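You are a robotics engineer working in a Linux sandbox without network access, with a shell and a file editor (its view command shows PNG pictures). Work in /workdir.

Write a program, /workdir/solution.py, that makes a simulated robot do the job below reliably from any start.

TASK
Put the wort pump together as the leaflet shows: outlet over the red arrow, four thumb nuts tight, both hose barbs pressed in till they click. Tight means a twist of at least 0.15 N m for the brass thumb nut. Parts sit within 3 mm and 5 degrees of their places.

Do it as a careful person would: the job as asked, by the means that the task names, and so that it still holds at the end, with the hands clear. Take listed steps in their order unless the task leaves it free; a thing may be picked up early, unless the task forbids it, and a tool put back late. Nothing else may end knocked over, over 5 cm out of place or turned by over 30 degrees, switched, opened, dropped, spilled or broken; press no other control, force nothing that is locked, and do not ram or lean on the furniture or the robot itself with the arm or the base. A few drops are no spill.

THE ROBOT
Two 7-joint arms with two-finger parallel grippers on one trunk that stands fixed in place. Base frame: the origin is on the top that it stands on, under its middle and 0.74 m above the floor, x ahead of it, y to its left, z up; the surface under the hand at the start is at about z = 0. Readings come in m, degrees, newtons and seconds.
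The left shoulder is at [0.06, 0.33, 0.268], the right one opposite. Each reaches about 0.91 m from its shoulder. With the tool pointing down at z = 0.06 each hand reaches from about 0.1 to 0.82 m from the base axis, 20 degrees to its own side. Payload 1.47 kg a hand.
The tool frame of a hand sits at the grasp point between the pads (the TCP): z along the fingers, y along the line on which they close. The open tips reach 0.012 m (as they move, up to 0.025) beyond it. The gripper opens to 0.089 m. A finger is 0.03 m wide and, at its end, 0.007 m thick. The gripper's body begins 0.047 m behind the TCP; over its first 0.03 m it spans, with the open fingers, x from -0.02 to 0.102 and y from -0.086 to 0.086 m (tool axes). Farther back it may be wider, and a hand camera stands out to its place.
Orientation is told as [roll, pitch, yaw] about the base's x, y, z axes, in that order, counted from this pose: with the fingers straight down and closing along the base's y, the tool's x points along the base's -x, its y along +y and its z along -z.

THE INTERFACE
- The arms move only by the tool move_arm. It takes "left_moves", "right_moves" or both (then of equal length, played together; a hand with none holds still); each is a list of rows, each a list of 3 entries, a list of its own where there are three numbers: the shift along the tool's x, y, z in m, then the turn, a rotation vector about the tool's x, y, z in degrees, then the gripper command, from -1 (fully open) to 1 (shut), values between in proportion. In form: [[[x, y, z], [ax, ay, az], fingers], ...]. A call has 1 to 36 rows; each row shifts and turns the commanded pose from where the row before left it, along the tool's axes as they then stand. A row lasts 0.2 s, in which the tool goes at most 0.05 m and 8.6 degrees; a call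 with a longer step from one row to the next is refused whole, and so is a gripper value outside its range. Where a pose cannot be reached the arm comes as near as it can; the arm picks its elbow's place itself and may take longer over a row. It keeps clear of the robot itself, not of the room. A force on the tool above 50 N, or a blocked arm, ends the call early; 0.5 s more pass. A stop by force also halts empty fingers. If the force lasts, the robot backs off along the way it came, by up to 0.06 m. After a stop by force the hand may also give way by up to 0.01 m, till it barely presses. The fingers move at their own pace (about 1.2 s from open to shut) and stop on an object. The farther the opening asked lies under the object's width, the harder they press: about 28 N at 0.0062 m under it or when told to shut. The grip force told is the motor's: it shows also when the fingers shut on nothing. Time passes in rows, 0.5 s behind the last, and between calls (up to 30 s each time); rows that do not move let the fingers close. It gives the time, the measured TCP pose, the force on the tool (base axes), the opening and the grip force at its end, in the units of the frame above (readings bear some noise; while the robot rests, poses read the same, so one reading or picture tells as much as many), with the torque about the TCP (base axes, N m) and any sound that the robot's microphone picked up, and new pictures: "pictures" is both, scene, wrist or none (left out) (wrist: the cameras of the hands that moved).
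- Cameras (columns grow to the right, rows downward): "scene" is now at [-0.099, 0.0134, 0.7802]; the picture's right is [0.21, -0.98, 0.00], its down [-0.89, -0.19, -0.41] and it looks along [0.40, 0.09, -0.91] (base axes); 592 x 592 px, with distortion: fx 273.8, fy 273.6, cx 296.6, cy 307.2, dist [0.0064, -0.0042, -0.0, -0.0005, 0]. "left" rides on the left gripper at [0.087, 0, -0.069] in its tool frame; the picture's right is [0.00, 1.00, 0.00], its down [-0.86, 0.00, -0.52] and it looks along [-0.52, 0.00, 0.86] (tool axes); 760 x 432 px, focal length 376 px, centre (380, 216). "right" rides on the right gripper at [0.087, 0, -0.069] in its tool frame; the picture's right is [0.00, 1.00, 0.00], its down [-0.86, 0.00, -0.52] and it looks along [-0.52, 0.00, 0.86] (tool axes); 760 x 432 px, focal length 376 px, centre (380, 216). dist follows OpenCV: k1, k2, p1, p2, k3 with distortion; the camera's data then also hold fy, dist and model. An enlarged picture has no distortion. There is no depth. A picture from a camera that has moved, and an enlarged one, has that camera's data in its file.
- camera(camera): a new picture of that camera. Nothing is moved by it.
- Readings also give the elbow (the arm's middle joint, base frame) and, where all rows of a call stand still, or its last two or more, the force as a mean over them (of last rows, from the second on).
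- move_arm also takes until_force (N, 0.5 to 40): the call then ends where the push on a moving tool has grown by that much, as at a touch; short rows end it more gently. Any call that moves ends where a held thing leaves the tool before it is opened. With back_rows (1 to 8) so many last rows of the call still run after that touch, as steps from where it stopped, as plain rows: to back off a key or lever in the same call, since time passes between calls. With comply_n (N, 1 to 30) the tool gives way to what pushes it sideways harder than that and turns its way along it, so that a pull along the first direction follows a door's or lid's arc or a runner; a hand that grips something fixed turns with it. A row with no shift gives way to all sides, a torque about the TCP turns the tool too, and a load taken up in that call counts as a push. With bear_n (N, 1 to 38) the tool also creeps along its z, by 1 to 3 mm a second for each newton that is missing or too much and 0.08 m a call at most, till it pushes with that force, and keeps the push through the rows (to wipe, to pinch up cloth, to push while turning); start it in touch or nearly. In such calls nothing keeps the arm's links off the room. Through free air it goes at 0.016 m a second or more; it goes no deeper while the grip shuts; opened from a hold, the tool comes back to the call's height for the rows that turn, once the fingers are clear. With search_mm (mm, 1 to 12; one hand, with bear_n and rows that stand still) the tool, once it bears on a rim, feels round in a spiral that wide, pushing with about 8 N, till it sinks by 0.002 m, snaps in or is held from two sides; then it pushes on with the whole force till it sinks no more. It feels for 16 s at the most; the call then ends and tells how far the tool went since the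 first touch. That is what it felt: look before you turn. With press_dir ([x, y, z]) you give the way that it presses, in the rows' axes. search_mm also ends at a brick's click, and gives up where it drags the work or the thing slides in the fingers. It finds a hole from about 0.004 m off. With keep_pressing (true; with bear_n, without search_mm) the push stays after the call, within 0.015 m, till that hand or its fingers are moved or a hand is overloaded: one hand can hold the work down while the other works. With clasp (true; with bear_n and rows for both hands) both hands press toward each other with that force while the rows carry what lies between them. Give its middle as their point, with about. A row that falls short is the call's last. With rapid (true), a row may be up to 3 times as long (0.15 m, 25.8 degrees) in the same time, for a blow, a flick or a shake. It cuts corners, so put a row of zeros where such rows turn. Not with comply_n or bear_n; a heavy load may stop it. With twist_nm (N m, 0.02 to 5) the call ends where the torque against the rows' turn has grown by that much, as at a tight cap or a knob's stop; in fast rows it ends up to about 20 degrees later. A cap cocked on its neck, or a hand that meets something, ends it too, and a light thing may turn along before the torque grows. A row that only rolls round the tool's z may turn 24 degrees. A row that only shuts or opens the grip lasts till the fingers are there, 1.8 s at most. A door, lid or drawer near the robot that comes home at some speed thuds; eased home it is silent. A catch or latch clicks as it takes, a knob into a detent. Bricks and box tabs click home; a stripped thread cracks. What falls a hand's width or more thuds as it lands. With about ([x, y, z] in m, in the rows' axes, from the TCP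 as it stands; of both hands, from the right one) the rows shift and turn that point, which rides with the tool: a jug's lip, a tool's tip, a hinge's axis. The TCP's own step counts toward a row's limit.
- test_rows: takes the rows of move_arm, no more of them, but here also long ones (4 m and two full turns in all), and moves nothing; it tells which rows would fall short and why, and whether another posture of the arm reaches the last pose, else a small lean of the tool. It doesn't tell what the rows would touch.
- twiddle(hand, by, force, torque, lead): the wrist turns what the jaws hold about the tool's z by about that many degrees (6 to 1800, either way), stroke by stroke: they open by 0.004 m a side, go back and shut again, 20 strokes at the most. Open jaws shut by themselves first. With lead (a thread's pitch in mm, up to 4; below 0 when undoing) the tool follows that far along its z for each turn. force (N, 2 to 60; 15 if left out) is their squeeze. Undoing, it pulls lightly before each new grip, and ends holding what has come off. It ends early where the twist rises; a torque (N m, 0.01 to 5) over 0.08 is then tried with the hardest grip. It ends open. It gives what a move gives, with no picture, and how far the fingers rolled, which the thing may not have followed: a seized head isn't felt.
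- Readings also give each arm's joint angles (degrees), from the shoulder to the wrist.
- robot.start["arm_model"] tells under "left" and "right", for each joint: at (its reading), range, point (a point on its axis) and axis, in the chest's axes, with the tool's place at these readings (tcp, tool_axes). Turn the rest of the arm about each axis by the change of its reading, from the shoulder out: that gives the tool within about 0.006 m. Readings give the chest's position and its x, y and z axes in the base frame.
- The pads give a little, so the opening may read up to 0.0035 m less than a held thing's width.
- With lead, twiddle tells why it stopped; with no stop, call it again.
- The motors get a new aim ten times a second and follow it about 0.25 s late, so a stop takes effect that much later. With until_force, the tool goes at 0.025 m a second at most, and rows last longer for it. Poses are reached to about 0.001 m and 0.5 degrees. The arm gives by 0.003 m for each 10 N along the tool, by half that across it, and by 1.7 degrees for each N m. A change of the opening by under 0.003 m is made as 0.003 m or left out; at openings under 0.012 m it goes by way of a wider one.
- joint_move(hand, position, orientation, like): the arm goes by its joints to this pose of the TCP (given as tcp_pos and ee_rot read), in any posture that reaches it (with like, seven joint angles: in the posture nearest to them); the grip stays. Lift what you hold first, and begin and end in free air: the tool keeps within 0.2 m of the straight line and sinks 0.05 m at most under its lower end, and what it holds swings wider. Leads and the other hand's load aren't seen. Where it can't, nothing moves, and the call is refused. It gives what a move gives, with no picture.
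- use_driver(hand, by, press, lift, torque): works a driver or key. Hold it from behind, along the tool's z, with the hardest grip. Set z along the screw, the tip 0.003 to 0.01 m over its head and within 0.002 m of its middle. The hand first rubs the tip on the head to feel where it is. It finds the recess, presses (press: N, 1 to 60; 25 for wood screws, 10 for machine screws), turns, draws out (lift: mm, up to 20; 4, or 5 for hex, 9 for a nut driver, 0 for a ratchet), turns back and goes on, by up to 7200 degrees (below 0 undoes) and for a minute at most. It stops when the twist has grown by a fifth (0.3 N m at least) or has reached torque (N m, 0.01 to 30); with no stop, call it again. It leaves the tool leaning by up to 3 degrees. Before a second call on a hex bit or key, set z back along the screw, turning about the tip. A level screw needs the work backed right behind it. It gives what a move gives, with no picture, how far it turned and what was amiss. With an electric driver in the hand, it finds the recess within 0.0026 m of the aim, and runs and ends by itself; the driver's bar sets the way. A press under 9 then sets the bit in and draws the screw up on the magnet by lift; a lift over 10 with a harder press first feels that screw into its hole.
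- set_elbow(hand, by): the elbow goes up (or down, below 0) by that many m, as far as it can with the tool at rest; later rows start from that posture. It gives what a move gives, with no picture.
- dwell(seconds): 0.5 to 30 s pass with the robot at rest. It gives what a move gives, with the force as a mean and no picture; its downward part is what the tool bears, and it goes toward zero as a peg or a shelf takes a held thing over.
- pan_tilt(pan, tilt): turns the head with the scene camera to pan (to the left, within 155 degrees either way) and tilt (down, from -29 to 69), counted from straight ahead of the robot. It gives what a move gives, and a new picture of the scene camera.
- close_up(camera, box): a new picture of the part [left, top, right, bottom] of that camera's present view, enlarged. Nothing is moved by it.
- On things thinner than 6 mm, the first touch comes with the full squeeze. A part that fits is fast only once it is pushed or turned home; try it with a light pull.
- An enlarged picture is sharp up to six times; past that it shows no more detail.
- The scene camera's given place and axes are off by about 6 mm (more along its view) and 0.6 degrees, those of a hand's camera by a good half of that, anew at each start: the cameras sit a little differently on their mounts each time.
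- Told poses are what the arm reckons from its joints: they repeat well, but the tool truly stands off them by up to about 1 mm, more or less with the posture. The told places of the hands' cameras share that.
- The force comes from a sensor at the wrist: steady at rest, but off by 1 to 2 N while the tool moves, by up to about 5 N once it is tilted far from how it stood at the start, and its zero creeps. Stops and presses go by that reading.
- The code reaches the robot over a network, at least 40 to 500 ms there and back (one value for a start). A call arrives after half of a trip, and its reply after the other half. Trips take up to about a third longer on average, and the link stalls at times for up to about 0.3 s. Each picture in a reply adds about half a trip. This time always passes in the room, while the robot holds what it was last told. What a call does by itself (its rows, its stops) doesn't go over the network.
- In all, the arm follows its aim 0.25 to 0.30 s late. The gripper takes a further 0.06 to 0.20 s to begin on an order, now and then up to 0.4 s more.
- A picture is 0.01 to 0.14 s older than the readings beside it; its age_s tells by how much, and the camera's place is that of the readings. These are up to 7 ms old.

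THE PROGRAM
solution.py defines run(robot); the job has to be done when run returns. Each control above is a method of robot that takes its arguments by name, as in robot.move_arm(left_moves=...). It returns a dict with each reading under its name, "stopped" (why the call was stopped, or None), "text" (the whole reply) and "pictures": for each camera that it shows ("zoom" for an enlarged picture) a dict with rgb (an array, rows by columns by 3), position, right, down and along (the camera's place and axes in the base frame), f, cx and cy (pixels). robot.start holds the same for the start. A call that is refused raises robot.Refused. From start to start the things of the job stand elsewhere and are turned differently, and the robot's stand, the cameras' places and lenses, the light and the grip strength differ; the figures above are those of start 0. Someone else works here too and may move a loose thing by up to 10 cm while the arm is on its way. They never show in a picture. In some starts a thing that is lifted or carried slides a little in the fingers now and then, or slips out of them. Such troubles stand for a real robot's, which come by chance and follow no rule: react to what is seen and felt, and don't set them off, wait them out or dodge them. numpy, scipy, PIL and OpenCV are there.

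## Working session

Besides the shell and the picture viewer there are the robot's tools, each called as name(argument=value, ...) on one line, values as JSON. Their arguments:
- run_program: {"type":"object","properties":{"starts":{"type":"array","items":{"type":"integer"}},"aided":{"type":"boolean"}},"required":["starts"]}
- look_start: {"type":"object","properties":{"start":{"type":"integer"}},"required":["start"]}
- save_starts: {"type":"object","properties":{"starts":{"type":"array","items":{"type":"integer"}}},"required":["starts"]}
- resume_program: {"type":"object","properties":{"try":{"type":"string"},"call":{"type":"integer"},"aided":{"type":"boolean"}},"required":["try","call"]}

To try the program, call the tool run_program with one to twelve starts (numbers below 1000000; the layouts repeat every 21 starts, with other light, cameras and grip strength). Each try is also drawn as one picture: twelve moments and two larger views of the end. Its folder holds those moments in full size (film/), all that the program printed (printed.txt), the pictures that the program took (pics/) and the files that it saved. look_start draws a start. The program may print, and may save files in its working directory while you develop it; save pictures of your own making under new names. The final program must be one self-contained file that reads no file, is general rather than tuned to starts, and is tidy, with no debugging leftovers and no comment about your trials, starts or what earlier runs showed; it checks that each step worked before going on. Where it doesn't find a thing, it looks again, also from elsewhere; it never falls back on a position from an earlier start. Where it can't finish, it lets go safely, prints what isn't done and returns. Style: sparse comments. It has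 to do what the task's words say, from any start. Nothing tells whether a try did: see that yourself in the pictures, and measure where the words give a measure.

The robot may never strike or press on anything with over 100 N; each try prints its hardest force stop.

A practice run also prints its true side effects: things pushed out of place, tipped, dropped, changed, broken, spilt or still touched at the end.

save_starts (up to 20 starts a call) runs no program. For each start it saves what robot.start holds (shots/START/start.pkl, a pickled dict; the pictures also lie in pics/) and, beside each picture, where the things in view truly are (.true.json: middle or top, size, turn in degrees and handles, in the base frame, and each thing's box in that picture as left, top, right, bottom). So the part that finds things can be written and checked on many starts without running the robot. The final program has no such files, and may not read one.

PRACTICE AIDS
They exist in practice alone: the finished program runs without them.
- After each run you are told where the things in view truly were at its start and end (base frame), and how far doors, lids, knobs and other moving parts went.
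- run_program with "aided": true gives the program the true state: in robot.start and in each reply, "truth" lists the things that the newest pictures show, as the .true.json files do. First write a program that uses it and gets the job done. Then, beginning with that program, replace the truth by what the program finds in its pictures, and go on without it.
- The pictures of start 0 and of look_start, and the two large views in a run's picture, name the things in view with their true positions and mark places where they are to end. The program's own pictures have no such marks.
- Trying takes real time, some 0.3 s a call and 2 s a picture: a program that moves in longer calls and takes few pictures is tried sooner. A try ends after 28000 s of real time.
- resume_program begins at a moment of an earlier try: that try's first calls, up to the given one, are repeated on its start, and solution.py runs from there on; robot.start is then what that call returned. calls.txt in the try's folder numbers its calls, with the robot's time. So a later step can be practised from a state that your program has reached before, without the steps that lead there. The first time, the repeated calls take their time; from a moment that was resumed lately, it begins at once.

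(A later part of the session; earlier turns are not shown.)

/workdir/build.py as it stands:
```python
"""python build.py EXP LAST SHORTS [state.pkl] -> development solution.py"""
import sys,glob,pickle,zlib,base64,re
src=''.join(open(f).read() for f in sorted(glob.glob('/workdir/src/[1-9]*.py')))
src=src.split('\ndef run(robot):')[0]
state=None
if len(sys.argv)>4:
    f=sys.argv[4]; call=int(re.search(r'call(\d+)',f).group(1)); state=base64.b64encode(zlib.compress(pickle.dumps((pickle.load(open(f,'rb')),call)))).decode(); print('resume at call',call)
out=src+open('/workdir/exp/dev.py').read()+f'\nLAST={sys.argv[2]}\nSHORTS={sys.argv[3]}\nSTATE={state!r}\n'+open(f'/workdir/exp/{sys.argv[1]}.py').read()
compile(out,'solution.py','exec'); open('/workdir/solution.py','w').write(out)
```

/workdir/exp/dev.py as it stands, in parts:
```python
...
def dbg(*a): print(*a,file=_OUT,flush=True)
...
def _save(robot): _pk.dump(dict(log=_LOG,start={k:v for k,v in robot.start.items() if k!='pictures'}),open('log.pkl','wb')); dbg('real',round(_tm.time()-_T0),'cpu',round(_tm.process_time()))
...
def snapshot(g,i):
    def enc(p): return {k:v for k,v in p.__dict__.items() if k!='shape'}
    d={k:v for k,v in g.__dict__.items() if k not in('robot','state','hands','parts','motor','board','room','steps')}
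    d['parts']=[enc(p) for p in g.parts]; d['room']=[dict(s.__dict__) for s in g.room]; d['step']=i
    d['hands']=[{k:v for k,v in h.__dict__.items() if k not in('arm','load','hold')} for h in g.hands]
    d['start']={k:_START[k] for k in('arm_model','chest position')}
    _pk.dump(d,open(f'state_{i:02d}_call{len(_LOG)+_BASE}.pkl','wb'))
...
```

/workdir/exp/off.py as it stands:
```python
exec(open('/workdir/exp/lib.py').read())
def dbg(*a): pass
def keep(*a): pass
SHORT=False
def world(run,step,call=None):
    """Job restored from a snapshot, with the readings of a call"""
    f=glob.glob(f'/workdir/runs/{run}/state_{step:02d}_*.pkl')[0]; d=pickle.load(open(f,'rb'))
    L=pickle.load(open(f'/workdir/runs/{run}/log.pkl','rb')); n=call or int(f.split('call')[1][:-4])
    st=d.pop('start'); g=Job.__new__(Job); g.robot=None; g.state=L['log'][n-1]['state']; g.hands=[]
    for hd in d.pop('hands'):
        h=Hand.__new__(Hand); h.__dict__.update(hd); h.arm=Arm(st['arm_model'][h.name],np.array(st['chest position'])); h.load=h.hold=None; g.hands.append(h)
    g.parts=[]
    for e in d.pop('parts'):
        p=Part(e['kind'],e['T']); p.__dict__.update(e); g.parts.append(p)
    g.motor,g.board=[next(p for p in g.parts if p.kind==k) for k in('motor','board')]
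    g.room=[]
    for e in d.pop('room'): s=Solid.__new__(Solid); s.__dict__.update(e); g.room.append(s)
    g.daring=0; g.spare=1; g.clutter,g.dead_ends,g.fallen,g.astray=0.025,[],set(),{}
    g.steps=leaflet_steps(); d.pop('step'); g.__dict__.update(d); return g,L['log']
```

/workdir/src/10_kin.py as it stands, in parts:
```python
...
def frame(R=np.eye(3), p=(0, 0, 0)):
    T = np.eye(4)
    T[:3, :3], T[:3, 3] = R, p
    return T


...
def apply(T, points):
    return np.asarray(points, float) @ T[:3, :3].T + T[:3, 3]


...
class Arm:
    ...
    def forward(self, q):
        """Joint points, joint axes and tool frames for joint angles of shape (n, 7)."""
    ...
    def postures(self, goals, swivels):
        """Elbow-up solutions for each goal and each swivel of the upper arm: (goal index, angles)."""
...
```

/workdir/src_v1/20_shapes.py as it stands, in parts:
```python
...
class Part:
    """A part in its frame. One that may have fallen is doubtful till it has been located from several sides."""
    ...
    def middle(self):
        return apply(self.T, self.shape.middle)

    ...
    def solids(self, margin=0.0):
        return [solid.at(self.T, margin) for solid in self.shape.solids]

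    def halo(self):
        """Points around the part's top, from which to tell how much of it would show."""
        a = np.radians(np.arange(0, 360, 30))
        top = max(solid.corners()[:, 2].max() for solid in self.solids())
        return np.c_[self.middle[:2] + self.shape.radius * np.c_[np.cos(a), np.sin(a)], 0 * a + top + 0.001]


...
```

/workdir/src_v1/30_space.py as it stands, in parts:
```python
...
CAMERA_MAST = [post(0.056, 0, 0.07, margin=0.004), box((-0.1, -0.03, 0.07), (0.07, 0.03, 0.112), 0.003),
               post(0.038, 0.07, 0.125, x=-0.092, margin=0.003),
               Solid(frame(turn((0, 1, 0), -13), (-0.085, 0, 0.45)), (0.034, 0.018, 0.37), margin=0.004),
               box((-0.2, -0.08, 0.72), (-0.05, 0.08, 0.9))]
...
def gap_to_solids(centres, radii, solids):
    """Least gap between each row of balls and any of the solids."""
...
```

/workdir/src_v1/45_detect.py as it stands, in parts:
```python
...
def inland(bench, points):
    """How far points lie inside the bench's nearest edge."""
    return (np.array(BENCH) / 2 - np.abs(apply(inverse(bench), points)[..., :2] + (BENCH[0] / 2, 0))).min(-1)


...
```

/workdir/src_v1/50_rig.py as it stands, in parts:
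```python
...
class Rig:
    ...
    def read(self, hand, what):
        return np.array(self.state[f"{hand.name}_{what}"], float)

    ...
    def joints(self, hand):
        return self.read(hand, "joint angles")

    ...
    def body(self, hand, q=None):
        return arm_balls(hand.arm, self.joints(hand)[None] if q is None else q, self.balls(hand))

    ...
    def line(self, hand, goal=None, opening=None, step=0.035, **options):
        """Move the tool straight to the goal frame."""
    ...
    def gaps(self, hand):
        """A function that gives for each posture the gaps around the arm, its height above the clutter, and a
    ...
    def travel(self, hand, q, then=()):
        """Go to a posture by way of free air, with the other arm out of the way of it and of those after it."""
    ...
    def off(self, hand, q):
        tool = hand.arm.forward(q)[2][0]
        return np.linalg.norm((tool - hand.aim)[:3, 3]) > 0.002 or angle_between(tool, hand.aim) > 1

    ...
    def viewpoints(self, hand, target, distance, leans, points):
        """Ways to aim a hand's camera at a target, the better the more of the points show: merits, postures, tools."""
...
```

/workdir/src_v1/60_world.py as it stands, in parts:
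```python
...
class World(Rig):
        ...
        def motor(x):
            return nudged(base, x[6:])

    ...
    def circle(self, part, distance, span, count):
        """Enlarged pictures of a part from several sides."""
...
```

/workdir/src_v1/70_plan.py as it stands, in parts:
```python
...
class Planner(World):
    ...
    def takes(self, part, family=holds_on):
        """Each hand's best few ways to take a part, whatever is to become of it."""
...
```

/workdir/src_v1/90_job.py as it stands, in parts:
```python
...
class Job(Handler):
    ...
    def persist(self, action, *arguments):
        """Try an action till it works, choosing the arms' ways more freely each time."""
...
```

```bash
cd /workdir; cat src/70_plan.py | sed -n 1,200p
```

```text
# ---------------------------------------------------------------- choosing a grasp

# kind: width where it is gripped, height of the finger tips on it, least and most height from which it is let go
GRIPS = {
    "housing": (0.058, 0.030, 0.0, 0.0),
    "shaft": (0.008, 0.040, 0.005, 0.006),
    "washer": (0.022, 0.0003, 0.0, 0.038),
    "impeller": (0.040, 0.0095, 0.0, 0.03),
    "seal": (0.0087, 0.0022, 0.0, 0.0065),
    "sleeve": (0.014, 0.004, 0.0, 0.018),
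    "cover": (0.024, 0.011, 0.0, 0.0),
    "nut": (0.0224, 0.005, 0.0, 0.001),
    "red barb": (0.022, 0.0135, 0.0, 0.005),
    "blue barb": (0.022, 0.0135, 0.0, 0.005),
}
PAD = 0.015
SEAL_WALL, SEAL_RIM, SHAFT_TIP, STUD_TIP = 0.0246, 0.027, 0.117, 0.131
PICK_BACK, SEAT_RISE = 0.05, 0.075
PICK_PLAY, SEAT_PLAY = 0.010, 0.005
NUT_OPEN, NUT_TIPS = 0.031, 0.127
BARB_ENDS = [(0.013, 0.036), (0.013, 0.006)]
NIP_OPEN, NIP_TIPS = 0.02, 0.1128

# lean of the tool, place of the pads' lowest corner beside the part's axis, cost
USUAL_LEANS = [(lean, max(PAD - 0.0004 * abs(lean), 0.004) * np.cos(np.radians(lean)), 0.012 * abs(lean))
               for lean in (0, 12, -12, 25, -25, 40, 47, 55, 70)]
AWKWARD_LEANS = [(lean, beside, 0.3 + 0.005 * abs(lean) + 10 * abs(beside - PAD))
                 for lean, beside in product(range(-32, 57, 8), (0.004, 0.01, 0.016, 0.021, 0.026))
                 if beside * np.tan(np.radians(abs(lean))) < 0.0076]
NUDGING_LEANS = [(0, PAD), *product((0, 20, -20, 40, -36, 55, 64), (0.002, -0.002, -0.007))]
NUDGE, NUDGE_RISE = 0.045, 0.015


@dataclass
class Hold:
    """How a part sits in the jaws: its frame in the tool's."""
    T: np.ndarray
    width: float
    cost: float = 0.0
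    failures: int = 0

    @property
    def lean(self):
        return float(np.degrees(np.arccos(np.clip(-self.T[2, 2], -1, 1))))


@dataclass
class Way:
    """A way for a hand to come down on a part, or with one."""
    hand: Hand
    hold: Hold
    tool: np.ndarray
    postures: np.ndarray
    merit: float
    drop: float = 0.0


def tool_over(yaw, lean, width, beside, height):
    """A tool frame whose pads have their lowest corner at this height and this far beside the z axis."""
    R, side = tool_axes(yaw, lean), 1 if lean >= 0 else -1
    return frame(R, yawed(yaw) @ (side * beside, 0, height) - R @ (-side * PAD, 0, tip_reach(width)))


def upright_holds(part, leans=USUAL_LEANS):
    """Holds from the part's top, with the finger tips as low as its thin rim needs and the ground allows."""
    width, tips = GRIPS[part.kind][:2]
    thin = part.kind in ("washer", "impeller")
    on_pedestal = part.kind == "washer" and abs(part.T[2, 3] - LOOKS["washer"][3]) < 0.002
    ground = -0.005 if on_pedestal else 0.0003 if part.kind == "washer" else 0.0018
    yaws = {"housing": (0, 15, -15, 180, 165, 195), "cover": (0, 22, 45, 68)}.get(part.kind, (0,))
    for lean, beside, cost in leans + [(0, PAD + side, 0.35) for side in (0.009, -0.009) if width < 0.03]:
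        beside = min(beside, 0.006) if thin and lean else beside
        corner = tips - thin * beside * np.tan(np.radians(abs(lean)))
        cost += 150 * max(ground - corner, 0) * (part.kind == "washer")
        for yaw in yaws:
            tool = tool_over(yaw, lean, width, beside, max(corner, ground))
            if part.kind != "seal":
                yield Hold(inverse(tool), width, cost)
            elif cost == 0:
                yield from (Hold(inverse(shifted(tool, (0, side, 0))), width) for side in (SEAL_WALL, -SEAL_WALL))


def lying_holds(part):
    """Holds across a part that lies on its side, and from end to end."""
    width, tips = GRIPS[part.kind][:2]
    radius, length = LOOKS[part.kind][4], part.shape.height
    rest = frame(ON_SIDE, radius * UP)
    for yaw, lean, cost in [(0, a, 0.008 * abs(a - 55)) for a in (55, 45, 65, 30, 15, 0, -12)] + [
            (180, a, 0.46 + 0.02 * abs(a)) for a in (0, -12, 15, 30, 50)]:
        slope = np.radians(abs(lean) + 0.01)
        gentle = min(2 * PAD * np.cos(slope), (radius - 0.002) / np.tan(slope))
        toward_foot = gentle if (yaw == 0) == (lean >= 0) else (radius - 0.002) * np.tan(slope)
        for slide in (0, 0.004, -0.01):
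            tool = shifted(tool_over(yaw, lean, width, 0, 0.002), (tips + slide + toward_foot, 0, 0))
            yield Hold(inverse(tool) @ rest, width, cost + 30 * abs(slide))
    for yaw in (90, -90):
        for lean, beside in [(a, PAD - 0.00028 * abs(a)) for a in (0, -12, 15, 30, 50)] + [(0, 0.004), (0, 0.026)]:
            tool = shifted(tool_over(yaw, lean, length, beside, 0.002), (length / 2, 0, 0))
            yield Hold(inverse(tool) @ rest, length, 0.8 + 0.2 * (beside != PAD))


def slanting_holds(part):
    """Holds across a round part, from whatever side of it is up."""
    width, tips = GRIPS[part.kind][:2]
    grip = UP * (part.shape.height / 2 if part.kind == "shaft" else tips + 0.005)
    for lean in [a for a in range(-165, 181, 15) if abs(abs(a) - part.tilt) < 62]:
        R = tool_axes(0, lean)
        for beside in (0, 0.009, -0.009):
            tool = frame(R, grip - R @ (beside, 0, tip_reach(width) - 0.005))
            yield Hold(inverse(tool), width, 0.6 + 0.004 * abs(abs(lean) - part.tilt) + 10 * abs(beside))


def inverted_holds(part):
    """Holds on a nut that stands on its head. Those that lean far can lay it on its side."""
    width, rest = GRIPS[part.kind][0], frame(UPSIDE_DOWN, part.shape.height * UP)
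    for lean, beside in ((62, -0.0005), (55, 0.0005), (-25, 0.004), (-33, 0.002), (0, PAD), (0, 0.004), (0, 0.026),
                         (12, 0.022), (-12, 0.022), (25, 0.012)):
        yield Hold(inverse(tool_over(0, lean, width, beside, 0.0015)) @ rest, width)


def sideways_holds(part):
    """Holds on a round part that does not stand, by any stretch of it and from any side."""
    width, tips = GRIPS[part.kind][:2]
    stretches = [(width, tips + 0.005)] + BARB_ENDS * ("barb" in part.kind)
    leans = [lean for lean in range(-174, 180, 12) if abs(abs(lean) - part.tilt) < 64]
    sides = [(width, height, yawed(roll) @ tool_axes(0, lean), abs(roll))
             for (width, height), roll, lean in product(stretches, range(-24, 25, 8), leans)]
    sides += [(part.shape.height, part.shape.height / 2, yawed(roll) @ ON_SIDE.T @ tool_axes(yaw, 0), 20)
              for roll, yaw in product(range(-60, 61, 10), (90, -90))]
    for (width, height, R, cost), beside in product(sides, (0, 0.006, -0.006, 0.0115, -0.0115)):
        tool, balls = frame(R, height * UP - R @ (beside, 0, tip_reach(width) - 0.004)), hand_balls(width + 0.001)
        if gap_to_solids(placed_balls([tool], balls), balls[:, 3], part.shape.solids)[0] > -0.0005:
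            yield Hold(inverse(tool), width, 0.005 * cost + 10 * abs(beside))


def lies_flat(part):
    return abs(part.tilt - 90) < 8 and bool(LOOKS[part.kind][4])


def holds_on(part):
    if part.tilt < 20 or part.kind in ("housing", "cover", "seal", "washer"):
        return list(upright_holds(part))
    if lies_flat(part):
        return list(lying_holds(part))
    if part.kind == "nut" and part.tilt > 165:
        return list(inverted_holds(part))
    return list(slanting_holds(part)) + list(upright_holds(part)) * (part.tilt < 90)


def awkward_holds(part):
    """Holds that only serve to get a part out of a tight place."""
    if part.tilt < 20:
        return upright_holds(part, AWKWARD_LEANS)
    return sideways_holds(part) if LOOKS[part.kind][4] and part.tilt < 150 else []


def spins(kind, T):
    """Frames in which a part looks and rests just as in this one, for jaws that close about level."""
    shape = SHAPES[kind]
    slanted = abs(T[2, 2]) < 0.85 and not shape.symmetry
    frames = [T @ frame(yawed(a)) for a in range(0, 360, 180 if slanted else shape.symmetry or 15)]
    flip = frame(turn((1, 0, 0), 180), UP * shape.height)
    return frames + [F @ flip for F in frames if slanted and kind in REVERSIBLE]


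class Planner(World):
    def lift_for(self, part, hold):
        """How far a part has to rise to come free."""
        if part.bottom > 0.05:
            return max(STUD_TIP + 0.004 - part.bottom, 0.018)
        if part.tilt < 20 and part.kind == "shaft":
            return 0.03
        return 0.006 if part.tilt < 20 and hold.lean > 30 else 0.018

    def ways_to_take(self, hand, part, hold):
        """Ways to take the part with this hold, the best first."""
        tools, lift = np.array([T @ inverse(hold.T) for T in spins(part.kind, part.T)]), self.lift_for(part, hold)
        balls = hand_balls(hold.width + PICK_PLAY, hold.width)
        merits, postures = self.reach(hand, tools, balls, lift, PICK_BACK, part)
        way_out = part.middle + lift * UP - PICK_BACK * np.array([0, 0.4, 0.7, 1])[:, None] * tools[:, None, :3, 2]
        room = gap_to_solids(way_out.reshape(-1, 1, 3), np.array([part.shape.radius]), self.around(part)).reshape(-1, 4)
        merits -= 0.6 * (room.min(1) < np.minimum(room[:, 0], 0) - 0.001) + 9 * (tools[:, 2, 2] > -0.2)
        return [Way(hand, hold, tools[k], postures[k], merits[k] - hold.cost)
                for k in np.argsort(-merits) if merits[k] > -5]

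    def takes(self, part, family=holds_on):
        """Each hand's best few ways to take a part, whatever is to become of it."""
        best, holds = [], list(family(part))
        for hand in self.hands:
            ways = [way for hold in holds for way in self.ways_to_take(hand, part, hold)[:1]]
            best += sorted(ways, key=lambda way: -way.merit)[:3 if part.tilt < 100 else None]
        if family is holds_on and (not best or self.variety > 0.15):
            best += self.takes(part, awkward_holds)
        return best

    def ways_to_put(self, hand, kind, hold, place, least, most):
        """Ways to bring a part with this hold as near above a place as the fingers can go, within these heights."""
        balls = hand_balls(hold.width + SEAT_PLAY, hold.width)
```

```bash
cd /workdir; cat > exp/e8.py <<'E'
SHORT=False
def run(robot):
    global _START
    _START=robot.start; g=Job(robot); n=0; stops=0
    try:
        g.persist(g.survey); snapshot(g,0)
        for h in g.hands:
            h.calibrated=True; g.line(h,opening=0.032)
        g.look=lambda *a,**k: None
        rng=np.random.default_rng(int(abs(robot.start['left_tcp_pos'][0])*1e5)); t0=_tm.time()
        while _tm.time()-t0<LAST:
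            a,r=rng.uniform(0,2*np.pi),rng.uniform(0.075,0.15); p=np.array([r*np.cos(a)-0.02,r*np.sin(a),0])
            part=Part('nut',frame(p=p))
            if inland(g.bench,p)<0.03 or gap_to_solids(part.middle[None,None],np.array([0.012]),g.solids())[0]<0.003: continue
            n+=1; dbg('=== target',p.round(3),'real',round(_tm.time()-_T0))
            for what in 'ct':
                try:
                    if what=='c': g.circle(part,0.14+0.8*part.shape.size,0.1,3)
                    else:
                        ways=g.takes(part)
                        if ways:
                            w=ways[rng.integers(len(ways))]; dbg('take',w.hand.name,round(w.hold.lean)); g.travel(w.hand,w.postures[0],w.postures[1:])
                            m,q,_=g.viewpoints(w.hand,apply(g.motor.T,(0,0,0.11)),0.17,(25,50),g.motor.halo()); dbg('back')
                            if len(m): g.travel(w.hand,q[np.argmax(m+rng.uniform(0,0.5,len(m)))])
                except Setback as why:
                    dbg('SETBACK',why)
                    if 'stopped' in str(why):
                        stops+=1; robot.camera(camera='scene'); print(len(_LOG),str(why)[:110])
    except (Exception,Cap): dbg(_tb.format_exc()); print('ERR')
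    print('targets',n,'stops',stops)
    _save(robot)
E
python build.py e8 900 '[99]'; grep -n "def inland" -A6 src/*.py
```

```text
src/45_detect.py:125:def inland(bench, points):
src/45_detect.py-126-    """How far points lie inside the bench's nearest edge."""
src/45_detect.py-127-    return (np.array(BENCH) / 2 - np.abs(apply(inverse(bench), points)[..., :2] + (BENCH[0] / 2, 0))).min(-1)
src/45_detect.py-128-
src/45_detect.py-129-
src/45_detect.py-130-def on_bench(bench, point):
src/45_detect.py-131-    return inland(bench, point) > -0.01
```

run_program(starts=[238,259,222,227,231,235,240,244], aided=true)

```text
start 238: the program ran to its end; ended at 461 s after 153 calls; force stops 0; side effects: none; picture: runs/042_start238/film.png
truly, at the start (base frame, m): pump motor middle [0.297, 0.105, 0.065], turned -142.0 degrees; pump housing middle [0.441, 0.212, 0.025], turned 169.0 degrees; thrust washer middle [0.085, -0.141, 0.039], turned -135.0 degrees; impeller middle [0.561, 0.252, 0.012], turned -148.0 degrees; thrust washer middle [0.046, -0.103, 0.039], turned -135.0 degrees; housing seal middle [0.141, -0.042, 0.039], turned -135.0 degrees; pump cover middle [0.51, 0.367, 0.014], turned -73.0 degrees; stud sleeve middle [0.203, 0.196, 0.009], turned 145.0 degrees; stud sleeve middle [0.309, 0.472, 0.009], turned 35.0 degrees; stud sleeve middle [0.233, 0.347, 0.009], turned 8.0 degrees; stud sleeve middle [0.331, 0.343, 0.009], turned 89.0 degrees; brass thumb nut middle [0.413, 0.076, 0.008], turned 127.0 degrees; brass thumb nut middle [0.26, -0.132, 0.008], turned -52.0 degrees; brass thumb nut middle [0.103, 0.241, 0.008], turned 114.0 degrees; brass thumb nut middle [-0.036, -0.115, 0.008], turned 88.0 degrees; blue hose barb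 middle [0.103, -0.246, 0.011], turned -30.0 degrees
truly, at the end (base frame, m): pump motor middle [0.297, 0.105, 0.065], turned -142.0 degrees; pump housing middle [0.441, 0.212, 0.025], turned 169.0 degrees; ceramic shaft middle [0.124, -0.18, 0.028], turned -135.0 degrees; thrust washer middle [0.085, -0.141, 0.039], turned -135.0 degrees; impeller middle [0.561, 0.252, 0.012], turned -148.0 degrees; thrust washer middle [0.046, -0.103, 0.039], turned -135.0 degrees; housing seal middle [0.141, -0.042, 0.039], turned -135.0 degrees; pump cover middle [0.51, 0.367, 0.014], turned -73.0 degrees; stud sleeve middle [0.203, 0.196, 0.009], turned 145.0 degrees; stud sleeve middle [0.309, 0.472, 0.009], turned 35.0 degrees; stud sleeve middle [0.233, 0.347, 0.009], turned 8.0 degrees; stud sleeve middle [0.331, 0.343, 0.009], turned 89.0 degrees; brass thumb nut middle [0.413, 0.076, 0.008], turned 127.0 degrees; brass thumb nut middle [0.26, -0.132, 0.008], turned -52.0 degrees; brass thumb nut middle [0.103, 0.241, 0.008], turned 114.0 degrees; brass thumb nut middle [-0.036, -0.115, 0.008], turned 88.0 degrees
targets 8 stops 0

start 259: the program ran to its end; ended at 602 s after 199 calls; force stops 1, the hardest at 50 N; side effects: none; picture: runs/042_start259/film.png
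truly, at the start (base frame, m): pump motor middle [0.297, 0.105, 0.065], turned -142.0 degrees; pump housing middle [0.441, 0.212, 0.025], turned 169.0 degrees; thrust washer middle [0.085, -0.141, 0.039], turned -135.0 degrees; impeller middle [0.561, 0.252, 0.012], turned -148.0 degrees; thrust washer middle [0.046, -0.103, 0.039], turned -135.0 degrees; housing seal middle [0.141, -0.042, 0.039], turned -135.0 degrees; pump cover middle [0.51, 0.367, 0.014], turned -73.0 degrees; stud sleeve middle [0.203, 0.196, 0.009], turned 145.0 degrees; stud sleeve middle [0.331, 0.343, 0.009], turned 89.0 degrees; brass thumb nut middle [0.413, 0.076, 0.008], turned 127.0 degrees; brass thumb nut middle [0.26, -0.132, 0.008], turned -52.0 degrees; brass thumb nut middle [0.103, 0.241, 0.008], turned 114.0 degrees; brass thumb nut middle [-0.036, -0.115, 0.008], turned 88.0 degrees; blue hose barb middle [0.103, -0.246, 0.011], turned -30.0 degrees; red hose barb middle [0.213, 0.049, 0.011], turned -149.0 degrees; leaflet middle [0.54, -0.018, 0.133], turned -135.0 degrees
truly, at the end (base frame, m): pump motor middle [0.297, 0.105, 0.065], turned -142.0 degrees; pump housing middle [0.441, 0.212, 0.025], turned 169.0 degrees; ceramic shaft middle [0.124, -0.18, 0.028], turned -135.0 degrees; thrust washer middle [0.085, -0.141, 0.039], turned -135.0 degrees; impeller middle [0.561, 0.252, 0.012], turned -148.0 degrees; thrust washer middle [0.046, -0.103, 0.039], turned -135.0 degrees; housing seal middle [0.141, -0.042, 0.039], turned -135.0 degrees; pump cover middle [0.51, 0.367, 0.014], turned -73.0 degrees; stud sleeve middle [0.203, 0.196, 0.009], turned 145.0 degrees; brass thumb nut middle [0.413, 0.076, 0.008], turned 127.0 degrees; brass thumb nut middle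 [0.26, -0.132, 0.008], turned -52.0 degrees; brass thumb nut middle [0.103, 0.241, 0.008], turned 114.0 degrees; brass thumb nut middle [-0.036, -0.115, 0.008], turned 88.0 degrees; blue hose barb middle [0.103, -0.246, 0.011], turned -30.0 degrees; red hose barb middle [0.213, 0.049, 0.011], turned -149.0 degrees; leaflet middle [0.54, -0.018, 0.133], turned -135.0 degrees
91 the right arm stopped: stopped (right hand): the force on the tool passed its limit at 50 N (the readings are 
targets 11 stops 1

start 222: the program ran to its end; ended at 520 s after 192 calls; force stops 0; side effects: none; picture: runs/042_start222/film.png
truly, at the start (base frame, m): pump motor middle [0.266, 0.118, 0.065], turned 143.0 degrees; pump housing middle [0.471, 0.167, 0.025], turned -165.0 degrees; thrust washer middle [0.086, -0.179, 0.039], turned -133.0 degrees; impeller middle [0.712, 0.076, 0.012], turned -173.0 degrees; thrust washer middle [0.046, -0.142, 0.039], turned -133.0 degrees; housing seal middle [0.139, -0.078, 0.039], turned -133.0 degrees; pump cover middle [0.516, 0.345, 0.014], turned -118.0 degrees; stud sleeve middle [0.413, 0.049, 0.009], turned 145.0 degrees; stud sleeve middle [0.373, 0.377, 0.009], turned -154.0 degrees; brass thumb nut middle [0.226, 0.011, 0.008], turned -125.0 degrees; brass thumb nut middle [0.198, -0.242, 0.008], turned 39.0 degrees; brass thumb nut middle [0.097, 0.088, 0.008], turned -145.0 degrees; blue hose barb middle [0.178, 0.206, 0.011], turned 96.0 degrees; red hose barb middle [0.339, -0.079, 0.011], turned 81.0 degrees; leaflet middle [0.531, -0.126, 0.133], turned -133.0 degrees; pump parts board middle [0.134, -0.128, 0.021], turned -133.0 degrees
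truly, at the end (base frame, m): pump motor middle [0.266, 0.118, 0.065], turned 143.0 degrees; pump housing middle [0.471, 0.167, 0.025], turned -165.0 degrees; ceramic shaft middle [0.127, -0.216, 0.028], turned -133.0 degrees; thrust washer middle [0.086, -0.179, 0.039], turned -133.0 degrees; impeller middle [0.712, 0.076, 0.012], turned -173.0 degrees; thrust washer middle [0.046, -0.142, 0.039], turned -133.0 degrees; housing seal middle [0.139, -0.078, 0.039], turned -133.0 degrees; pump cover middle [0.516, 0.345, 0.014], turned -118.0 degrees; stud sleeve middle [0.287, 0.24, 0.009], turned 75.0 degrees; stud sleeve middle [0.413, 0.049, 0.009], turned 145.0 degrees; stud sleeve middle [0.373, 0.377, 0.009], turned -154.0 degrees; stud sleeve middle [0.32, 0.282, 0.009], turned -31.0 degrees; brass thumb nut middle [0.226, 0.011, 0.008], turned -125.0 degrees; brass thumb nut middle [0.198, -0.242, 0.008], turned 39.0 degrees; brass thumb nut middle [0.097, 0.088, 0.008], turned -145.0 degrees; blue hose barb middle [0.178, 0.206, 0.011], turned 96.0 degrees
targets 8 stops 0

start 227: the program ran to its end; ended at 578 s after 238 calls; force stops 0; side effects: none; picture: runs/042_start227/film.png
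truly, at the start (base frame, m): pump motor middle [0.405, -0.119, 0.065], turned 110.0 degrees; pump housing middle [0.422, 0.064, 0.025], turned -89.0 degrees; ceramic shaft middle [0.465, -0.429, 0.028], turned -100.0 degrees; thrust washer middle [0.411, -0.42, 0.039], turned -100.0 degrees; impeller middle [0.253, 0.043, 0.012], turned 132.0 degrees; thrust washer middle [0.357, -0.411, 0.039], turned -100.0 degrees; housing seal middle [0.4, -0.307, 0.039], turned -100.0 degrees; pump cover middle [0.507, 0.264, 0.014], turned 3.0 degrees; stud sleeve middle [0.519, -0.038, 0.009], turned 86.0 degrees; stud sleeve middle [0.429, 0.3, 0.009], turned -133.0 degrees; stud sleeve middle [0.428, 0.159, 0.009], turned -124.0 degrees; brass thumb nut middle [0.2, -0.082, 0.008], turned 89.0 degrees; brass thumb nut middle [0.268, -0.122, 0.008], turned -154.0 degrees; brass thumb nut middle [0.239, -0.382, 0.008], turned -93.0 degrees; brass thumb nut middle [0.23, -0.531, 0.008], turned -125.0 degrees; blue hose barb middle [0.289, -0.509, 0.011], turned -56.0 degrees
truly, at the end (base frame, m): pump motor middle [0.405, -0.119, 0.065], turned 110.0 degrees; pump housing middle [0.422, 0.064, 0.025], turned -89.0 degrees; ceramic shaft middle [0.465, -0.429, 0.028], turned -100.0 degrees; thrust washer middle [0.411, -0.42, 0.039], turned -100.0 degrees; impeller middle [0.253, 0.043, 0.012], turned 132.0 degrees; thrust washer middle [0.357, -0.411, 0.039], turned -100.0 degrees; housing seal middle [0.4, -0.307, 0.039], turned -100.0 degrees; pump cover middle [0.507, 0.264, 0.014], turned 3.0 degrees; stud sleeve middle [0.519, -0.038, 0.009], turned 86.0 degrees; stud sleeve middle [0.162, -0.031, 0.009], turned 127.0 degrees; stud sleeve middle [0.429, 0.3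, 0.009], turned -133.0 degrees; stud sleeve middle [0.428, 0.159, 0.009], turned -124.0 degrees; brass thumb nut middle [0.2, -0.082, 0.008], turned 89.0 degrees; brass thumb nut middle [0.268, -0.122, 0.008], turned -154.0 degrees; brass thumb nut middle [0.239, -0.382, 0.008], turned -93.0 degrees; brass thumb nut middle [0.23, -0.531, 0.008], turned -125.0 degrees
targets 14 stops 0

start 231: the program ran to its end; ended at 478 s after 139 calls; force stops 0; side effects: none; picture: runs/042_start231/film.png
truly, at the start (base frame, m): pump motor middle [0.255, 0.157, 0.065], turned 21.0 degrees; pump housing middle [0.437, 0.231, 0.025], turned 52.0 degrees; thrust washer middle [0.12, -0.106, 0.039], turned -135.0 degrees; impeller middle [0.332, 0.41, 0.012], turned -127.0 degrees; thrust washer middle [0.081, -0.067, 0.039], turned -135.0 degrees; housing seal middle [0.177, -0.007, 0.039], turned -135.0 degrees; pump cover middle [0.47, 0.421, 0.014], turned -136.0 degrees; stud sleeve middle [0.513, 0.133, 0.009], turned -30.0 degrees; stud sleeve middle [0.312, 0.335, 0.009], turned 160.0 degrees; stud sleeve middle [0.21, 0.283, 0.009], turned 180.0 degrees; stud sleeve middle [0.654, 0.263, 0.009], turned -67.0 degrees; brass thumb nut middle [0.044, -0.171, 0.008], turned 159.0 degrees; brass thumb nut middle [0.347, 0.034, 0.008], turned 60.0 degrees; brass thumb nut middle [0.157, -0.244, 0.008], turned -118.0 degrees; brass thumb nut middle [-0.061, 0.092, 0.008], turned -137.0 degrees; blue hose barb middle [0.237, -0.164, 0.011], turned -10.0 degrees
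truly, at the end (base frame, m): pump motor middle [0.255, 0.157, 0.065], turned 21.0 degrees; pump housing middle [0.437, 0.231, 0.025], turned 52.0 degrees; ceramic shaft middle [0.159, -0.145, 0.028], turned -135.0 degrees; thrust washer middle [0.12, -0.106, 0.039], turned -135.0 degrees; impeller middle [0.332, 0.41, 0.012], turned -127.0 degrees; thrust washer middle [0.081, -0.067, 0.039], turned -135.0 degrees; housing seal middle [0.177, -0.007, 0.039], turned -135.0 degrees; pump cover middle [0.47, 0.421, 0.014], turned -136.0 degrees; stud sleeve middle [0.513, 0.133, 0.009], turned -30.0 degrees; stud sleeve middle [0.312, 0.335, 0.009], turned 160.0 degrees; stud sleeve middle [0.21, 0.283, 0.009], turned 180.0 degrees; stud sleeve middle [0.654, 0.263, 0.009], turned -67.0 degrees; brass thumb nut middle [0.044, -0.171, 0.008], turned 159.0 degrees; brass thumb nut middle [0.347, 0.034, 0.008], turned 60.0 degrees; brass thumb nut middle [0.157, -0.244, 0.008], turned -118.0 degrees; brass thumb nut middle [-0.061, 0.092, 0.008], turned -137.0 degrees
targets 7 stops 0

start 235: the program ran to its end; ended at 373 s after 111 calls; force stops 0; side effects: none; picture: runs/042_start235/film.png
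truly, at the start (base frame, m): pump motor middle [0.206, 0.21, 0.065], turned 136.0 degrees; pump housing middle [0.461, 0.087, 0.025], turned -138.0 degrees; thrust washer middle [0.119, -0.18, 0.039], turned -137.0 degrees; impeller middle [0.325, 0.124, 0.012], turned -163.0 degrees; thrust washer middle [0.081, -0.14, 0.039], turned -137.0 degrees; housing seal middle [0.179, -0.083, 0.039], turned -137.0 degrees; pump cover middle [0.69, 0.196, 0.014], turned -156.0 degrees; stud sleeve middle [0.438, 0.276, 0.009], turned 121.0 degrees; stud sleeve middle [0.337, 0.447, 0.009], turned 144.0 degrees; stud sleeve middle [0.54, 0.178, 0.009], turned 20.0 degrees; stud sleeve middle [0.39, 0.321, 0.009], turned -126.0 degrees; brass thumb nut middle [0.235, 0.032, 0.008], turned -110.0 degrees; brass thumb nut middle [0.147, 0.08, 0.008], turned 69.0 degrees; brass thumb nut middle [0.282, -0.017, 0.008], turned 5.0 degrees; brass thumb nut middle [0.076, 0.207, 0.008], turned -109.0 degrees; blue hose barb middle [0.114, 0.003, 0.011], turned -63.0 degrees
truly, at the end (base frame, m): pump motor middle [0.206, 0.21, 0.065], turned 136.0 degrees; pump housing middle [0.461, 0.087, 0.025], turned -138.0 degrees; ceramic shaft middle [0.156, -0.22, 0.028], turned -137.0 degrees; thrust washer middle [0.119, -0.18, 0.039], turned -137.0 degrees; impeller middle [0.325, 0.124, 0.012], turned -163.0 degrees; thrust washer middle [0.081, -0.14, 0.039], turned -137.0 degrees; housing seal middle [0.179, -0.083, 0.039], turned -137.0 degrees; pump cover middle [0.69, 0.196, 0.014], turned -156.0 degrees; stud sleeve middle [0.438, 0.276, 0.009], turned 121.0 degrees; stud sleeve middle [0.337, 0.447, 0.009], turned 144.0 degrees; stud sleeve middle [0.54, 0.178, 0.009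], turned 20.0 degrees; stud sleeve middle [0.39, 0.321, 0.009], turned -126.0 degrees; brass thumb nut middle [0.235, 0.032, 0.008], turned -110.0 degrees; brass thumb nut middle [0.147, 0.08, 0.008], turned 69.0 degrees; brass thumb nut middle [0.282, -0.017, 0.008], turned 5.0 degrees; brass thumb nut middle [0.076, 0.207, 0.008], turned -109.0 degrees
Trying again: the right arm refused a move: it found no way there; nothing moved.
targets 3 stops 0

start 240: the program ran to its end; ended at 568 s after 223 calls; force stops 0; side effects: none; picture: runs/042_start240/film.png
truly, at the start (base frame, m): pump motor middle [0.281, -0.061, 0.065], turned -27.0 degrees; pump housing middle [0.463, -0.133, 0.025], turned -106.0 degrees; ceramic shaft middle [0.454, -0.462, 0.028], turned -92.0 degrees; thrust washer middle [0.399, -0.459, 0.039], turned -92.0 degrees; impeller middle [0.327, 0.081, 0.012], turned -124.0 degrees; thrust washer middle [0.344, -0.457, 0.039], turned -92.0 degrees; housing seal middle [0.374, -0.348, 0.039], turned -92.0 degrees; pump cover middle [0.364, 0.321, 0.014], turned 14.0 degrees; stud sleeve middle [0.399, 0.227, 0.009], turned 135.0 degrees; stud sleeve middle [0.544, 0.157, 0.009], turned -71.0 degrees; stud sleeve middle [0.141, 0.127, 0.009], turned 109.0 degrees; brass thumb nut middle [0.134, -0.16, 0.008], turned -179.0 degrees; brass thumb nut middle [0.207, -0.233, 0.008], turned 42.0 degrees; brass thumb nut middle [0.414, -0.233, 0.008], turned -52.0 degrees; blue hose barb middle [0.508, -0.419, 0.011], turned 57.0 degrees; red hose barb middle [0.412, -0.541, 0.011], turned 93.0 degrees
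truly, at the end (base frame, m): pump motor middle [0.281, -0.061, 0.065], turned -27.0 degrees; pump housing middle [0.463, -0.133, 0.025], turned -106.0 degrees; ceramic shaft middle [0.454, -0.462, 0.028], turned -92.0 degrees; thrust washer middle [0.399, -0.459, 0.039], turned -92.0 degrees; impeller middle [0.327, 0.081, 0.012], turned -124.0 degrees; thrust washer middle [0.344, -0.457, 0.039], turned -92.0 degrees; housing seal middle [0.374, -0.348, 0.039], turned -92.0 degrees; pump cover middle [0.364, 0.321, 0.014], turned 14.0 degrees; stud sleeve middle [0.27, -0.257, 0.009], turned -114.0 degrees; stud sleeve middle [0.399, 0.227, 0.009], turned 135.0 degrees; stud sleeve middle [0.544, 0.157, 0.009], turned -71.0 degrees; stud sleeve middle [0.141, 0.127, 0.009], turned 109.0 degrees; brass thumb nut middle [0.134, -0.16, 0.008], turned -179.0 degrees; brass thumb nut middle [0.207, -0.233, 0.008], turned 42.0 degrees; brass thumb nut middle [0.414, -0.233, 0.008], turned -52.0 degrees; brass thumb nut middle [0.275, -0.514, 0.008], turned 167.0 degrees
targets 13 stops 0

start 244: the program ran to its end; ended at 524 s after 156 calls; force stops 0; side effects: none; picture: runs/042_start244/film.png
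truly, at the start (base frame, m): pump motor middle [0.347, 0.031, 0.065], turned -16.0 degrees; pump housing middle [0.52, 0.115, 0.025], turned -168.0 degrees; ceramic shaft middle [0.123, -0.195, 0.028], turned -141.0 degrees; thrust washer middle [0.089, -0.152, 0.039], turned -141.0 degrees; impeller middle [0.164, 0.192, 0.012], turned 4.0 degrees; thrust washer middle [0.054, -0.109, 0.039], turned -141.0 degrees; housing seal middle [0.156, -0.059, 0.039], turned -141.0 degrees; pump cover middle [0.726, 0.179, 0.014], turned -140.0 degrees; stud sleeve middle [0.537, 0.328, 0.009], turned 60.0 degrees; stud sleeve middle [0.566, 0.287, 0.009], turned -26.0 degrees; stud sleeve middle [0.442, 0.206, 0.009], turned 132.0 degrees; stud sleeve middle [0.47, 0.246, 0.009], turned 28.0 degrees; brass thumb nut middle [0.312, 0.219, 0.008], turned 72.0 degrees; brass thumb nut middle [0.237, 0.267, 0.008], turned -73.0 degrees; brass thumb nut middle [0.294, -0.154, 0.008], turned -104.0 degrees; brass thumb nut middle [0.22, 0.148, 0.008], turned 8.0 degrees
truly, at the end (base frame, m): pump motor middle [0.347, 0.031, 0.065], turned -16.0 degrees; pump housing middle [0.52, 0.115, 0.025], turned -168.0 degrees; ceramic shaft middle [0.123, -0.195, 0.028], turned -141.0 degrees; thrust washer middle [0.089, -0.152, 0.039], turned -141.0 degrees; impeller middle [0.164, 0.192, 0.012], turned 4.0 degrees; thrust washer middle [0.054, -0.109, 0.039], turned -141.0 degrees; housing seal middle [0.156, -0.059, 0.039], turned -141.0 degrees; pump cover middle [0.726, 0.179, 0.014], turned -140.0 degrees; stud sleeve middle [0.442, 0.206, 0.009], turned 132.0 degrees; stud sleeve middle [0.47, 0.246, 0.009], turned 28.0 degrees; brass thumb nut middle [0.312, 0.219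, 0.008], turned 72.0 degrees; brass thumb nut middle [0.237, 0.267, 0.008], turned -73.0 degrees; brass thumb nut middle [0.294, -0.154, 0.008], turned -104.0 degrees; brass thumb nut middle [0.22, 0.148, 0.008], turned 8.0 degrees; blue hose barb middle [0.232, -0.226, 0.011], turned -11.0 degrees; red hose barb middle [0.03, -0.213, 0.011], turned 14.0 degrees
targets 8 stops 0
```

```bash
cd /workdir; cp final_v1.py solution.py
```

```text
(no output)
```

```bash
cd /workdir; grep -n "^   9[0-2] \|^   8[0-9] " -A0 runs/042_start259/out.txt | cut -c1-330; cat > /tmp/t31.py <<'E'
exec(open('/workdir/exp/off.py').read())
import sys
run,n=sys.argv[1],int(sys.argv[2])
g,L=world(run,0,n-1)
for k in range(n-3,n+1):
    e=L[k-1]
    if e['control']=='joint_move':
        h=e['kw']['hand']; print(k,h,'like',np.round(e['kw']['like']),'got',np.round(e['state'][h+'_joint angles']),np.round(e['kw']['position'],3))
e=L[n-1]; hand=g.hands[e['kw']['hand']=='right']; hand.opening=0.032
q0=g.joints(hand); q1=np.array(e['kw']['like']); qs=np.array(e['state'][hand.name+'_joint angles'])
print(e['text'])
Q=np.linspace(q0,q1,15); G=g.gaps(hand)(Q); T=hand.arm.forward(Q)[2]
np.set_printoptions(linewidth=200,suppress=True)
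cen,r=g.body(hand,Q)
for q,x,t,c in zip(Q,G,T,cen): print(q.round(),(x*1000).round(),t[:3,3].round(3),[round(1000*gap_to_solids(c[None,4:],r[4:],[s])[0]) for s in CAMERA_MAST])
cen,r=g.body(hand,qs[None]); print('at stop',qs,(g.gaps(hand)(qs[None])*1000).round(),[round(1000*gap_to_solids(cen[:,4:],r[4:],[s])[0]) for s in CAMERA_MAST])
E
python /tmp/t31.py 042_start259 91; ls runs/042_start259/pics | tail
```

```text
98:   80 joint r t204.5 r389 [0.163, 0.0047, 0.0965] [0.1, 50.4, -15.0] F [0.1, 0.1, -0.6] w 0.0324 0.1  
99:   81 joint l t206.2 r392 [0.2344, 0.2288, 0.4555] [0.3, 0.1, -92.4] F [-0.1, 0.0, -0.1] w 0.0321 0.0  
100:   82 joint r t210.0 r397 [0.2348, 0.0113, 0.1612] [-2.4, 0.9, -100.1] F [0.0, 0.2, 0.1] w 0.0324 0.0  
101:   83 joint r t211.6 r399 [0.1069, 0.0715, 0.1094] [0.1, -15.1, -104.9] F [-0.4, 0.4, 0.6] w 0.0324 0.0  
102:   84 joint r t213.9 r404 [0.1435, 0.0098, 0.1096] [0.1, -15.0, 164.9] F [0.1, 0.0, -0.3] w 0.0324 0.2  
--
104:   85 joint r t219.2 r410 [0.1491, 0.0493, 0.1457] [0.0, 40.1, -44.9] F [-0.2, 0.0, -1.0] w 0.0324 0.1  
105:   86 joint r t220.6 r411 [0.1229, -0.0054, 0.0782] [0.0, 40.2, -45.0] F [0.1, 0.0, -0.9] w 0.0324 0.0  
--
107:   87 joint r t222.8 r414 [0.2772, 0.0627, 0.2019] [-0.2, 25.2, -60.0] F [-0.3, 0.1, -0.3] w 0.0324 0.1  
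108:   88 joint r t224.1 r417 [0.3138, 0.0774, 0.179] [-0.3, 25.3, -60.0] F [-0.1, -0.1, -0.5] w 0.0324 0.1  
--
110:   89 joint l t225.8 r420 [0.202, 0.1874, 0.4554] [-0.1, 0.0, -109.7] F [0.0, 0.4, 0.4] w 0.0321 0.1  
111:   90 joint r t244.6 r487 [0.5961, 0.0319, 0.5741] [56.8, 18.7, -59.7] F [-0.5, -0.3, -0.4] w 0.0324 0.1  
112:   91 joint r t246.6 r489 [0.5765, -0.1261, 0.6796] [61.8, 42.1, -63.1] F [-1.2, 0.2, -0.1] w 0.0324 0.1  stopped (right hand): the force on the tool passed its limit at 50 N (the readings are from after the stop); the commanded pose is now the measured one
--
115:   92 joint l t251.1 r500 [0.0431, 0.1217, 0.344] [0.7, 20.0, -171.6] F [-0.4, -0.3, -0.5] w 0.0321 0.0  
88 right like [ 50.   0.   0. 129.  33.  47. -92.] got [ 50.   1.  -1. 129.  33.  47. -93.] [0.313 0.077 0.179]
89 left like [ 45. -45.   0. 115.   0. 110. 116.] got [ 41. -45.   2. 115.   1. 110. 113.] [0.202 0.188 0.456]
90 right like [ 33.   0.  -1.  89.  15.  33. -86.] got [ 39.   1.  -6.  89.  16.  33. -86.] [0.596 0.031 0.575]
91 right like [ 77. -64.  -1.  83.   6.  33. -87.] got [ 22. -11.  -8.  88.  43.  47. -92.] [ 0.054 -0.389  1.005]
clock: 246.6
left_tcp_pos: [0.2022, 0.1878, 0.4557]
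left_ee_rot: [-0.1, -0.1, -109.6]
left_wrist_force: [-0.2, 0.7, -0.4]
left_wrist_torque: [-0.11, -0.02, -0.01]
left_width: 0.0321
left_finger_force: 0.0
left_joint angles: [41.0, -45.0, 1.6, 114.9, 1.4, 110.1, 113.0]
left_elbow: [-0.0689, 0.44, 0.5121]
right_tcp_pos: [0.5765, -0.1261, 0.6796]
right_ee_rot: [61.8, 42.1, -63.1]
right_wrist_force: [-1.2, 0.2, -0.1]
right_wrist_torque: [0.0, -0.08, -0.1]
right_width: 0.0324
right_finger_force: 0.1
right_joint angles: [21.9, -11.3, -8.4, 88.2, 43.2, 47.0, -91.5]
right_elbow: [0.0569, -0.3401, 0.5661]
chest position: [0.0001, -0.0, 0.268]
chest axes: [[1.0, -0.0002, 0.0], [0.0002, 1.0, 0.0], [0.0, 0.0, 1.0]]
head pan, tilt: [18.5, 59.9]
stops so far: 1, the hardest at 50 N
stopped (right hand): the force on the tool passed its limit at 50 N (the readings are from after the stop); the commanded pose is now the measured one
[ 39.   1.  -6.  89.  16.  33. -86.] [ 89. 230. 407.  66. 138. 210. 402. 275.  inf] [0.596 0.032 0.574] [200, 200, 200, 192, 200]
[ 41.  -4.  -6.  88.  15.  33. -86.] [115. 214. 407.  97. 166. 176. 402. 275.  inf] [0.556 0.042 0.629] [200, 200, 200, 194, 200]
[ 44.  -9.  -6.  88.  14.  33. -86.] [115. 207. 408. 125. 191. 140. 403. 274.  inf] [0.513 0.045 0.682] [200, 200, 200, 196, 200]
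[ 47. -13.  -5.  88.  14.  33. -86.] [112. 213. 409. 151. 200. 122. 403. 273.  inf] [0.467 0.042 0.733] [200, 200, 200, 199, 200]
[ 50. -18.  -5.  87.  13.  33. -86.] [108. 230. 410. 172. 200. 124. 403. 271.  inf] [0.42  0.032 0.779] [200, 200, 200, 200, 200]
[ 52. -23.  -5.  87.  12.  33. -86.] [105. 256. 410. 190. 200. 148. 404. 268.  inf] [0.373 0.015 0.823] [200, 200, 200, 200, 200]
[ 55. -27.  -4.  86.  12.  33. -86.] [102. 290. 411. 200. 200. 174. 404. 265.  inf] [ 0.325 -0.008  0.862] [200, 200, 200, 200, 191]
[ 58. -32.  -4.  86.  11.  33. -86.] [ 97. 329. 411. 181. 200. 200. 404. 262.  inf] [ 0.279 -0.038  0.897] [200, 200, 200, 200, 181]
[ 61. -36.  -4.  86.  10.  33. -86.] [ 88. 372. 411. 144. 200. 239. 405. 258.  inf] [ 0.235 -0.074  0.928] [200, 200, 200, 200, 144]
[ 63. -41.  -3.  85.  10.  33. -87.] [ 80. 416. 412. 130. 200. 287. 405. 253.  inf] [ 0.194 -0.116  0.954] [200, 200, 200, 200, 130]
[ 66. -46.  -3.  85.   9.  33. -87.] [ 71. 441. 412. 144. 200. 340. 406. 248.  inf] [ 0.157 -0.163  0.975] [200, 200, 200, 200, 144]
[ 69. -50.  -2.  84.   8.  33. -87.] [ 63. 445. 413. 181. 200. 394. 406. 243.  inf] [ 0.124 -0.215  0.99 ] [200, 200, 200, 200, 181]
[ 71. -55.  -2.  84.   8.  33. -87.] [ 55. 448. 413. 166. 200. 449. 406. 237.  inf] [ 0.095 -0.27   1.   ] [200, 200, 200, 200, 200]
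[ 74. -60.  -2.  83.   7.  33. -87.] [ 48. 451. 414. 139. 179. 502. 407. 231.  inf] [ 0.072 -0.329  1.005] [200, 200, 200, 200, 200]
[ 77. -64.  -1.  83.   6.  33. -87.] [ 32. 454. 414. 108. 150. 554. 407. 225.  inf] [ 0.054 -0.389  1.005] [200, 200, 200, 200, 200]
at stop [ 21.9 -11.3  -8.4  88.2  43.2  47.  -91.5] [[-25. 359. 403. -30.  44. 327. 394. 273.  inf]] [200, 200, 200, 184, 200]
025_zoom.json
025_zoom.png
027_zoom.json
027_zoom.png
028_zoom.json
028_zoom.png
030_zoom.json
030_zoom.png
119_scene.json
119_scene.png
```

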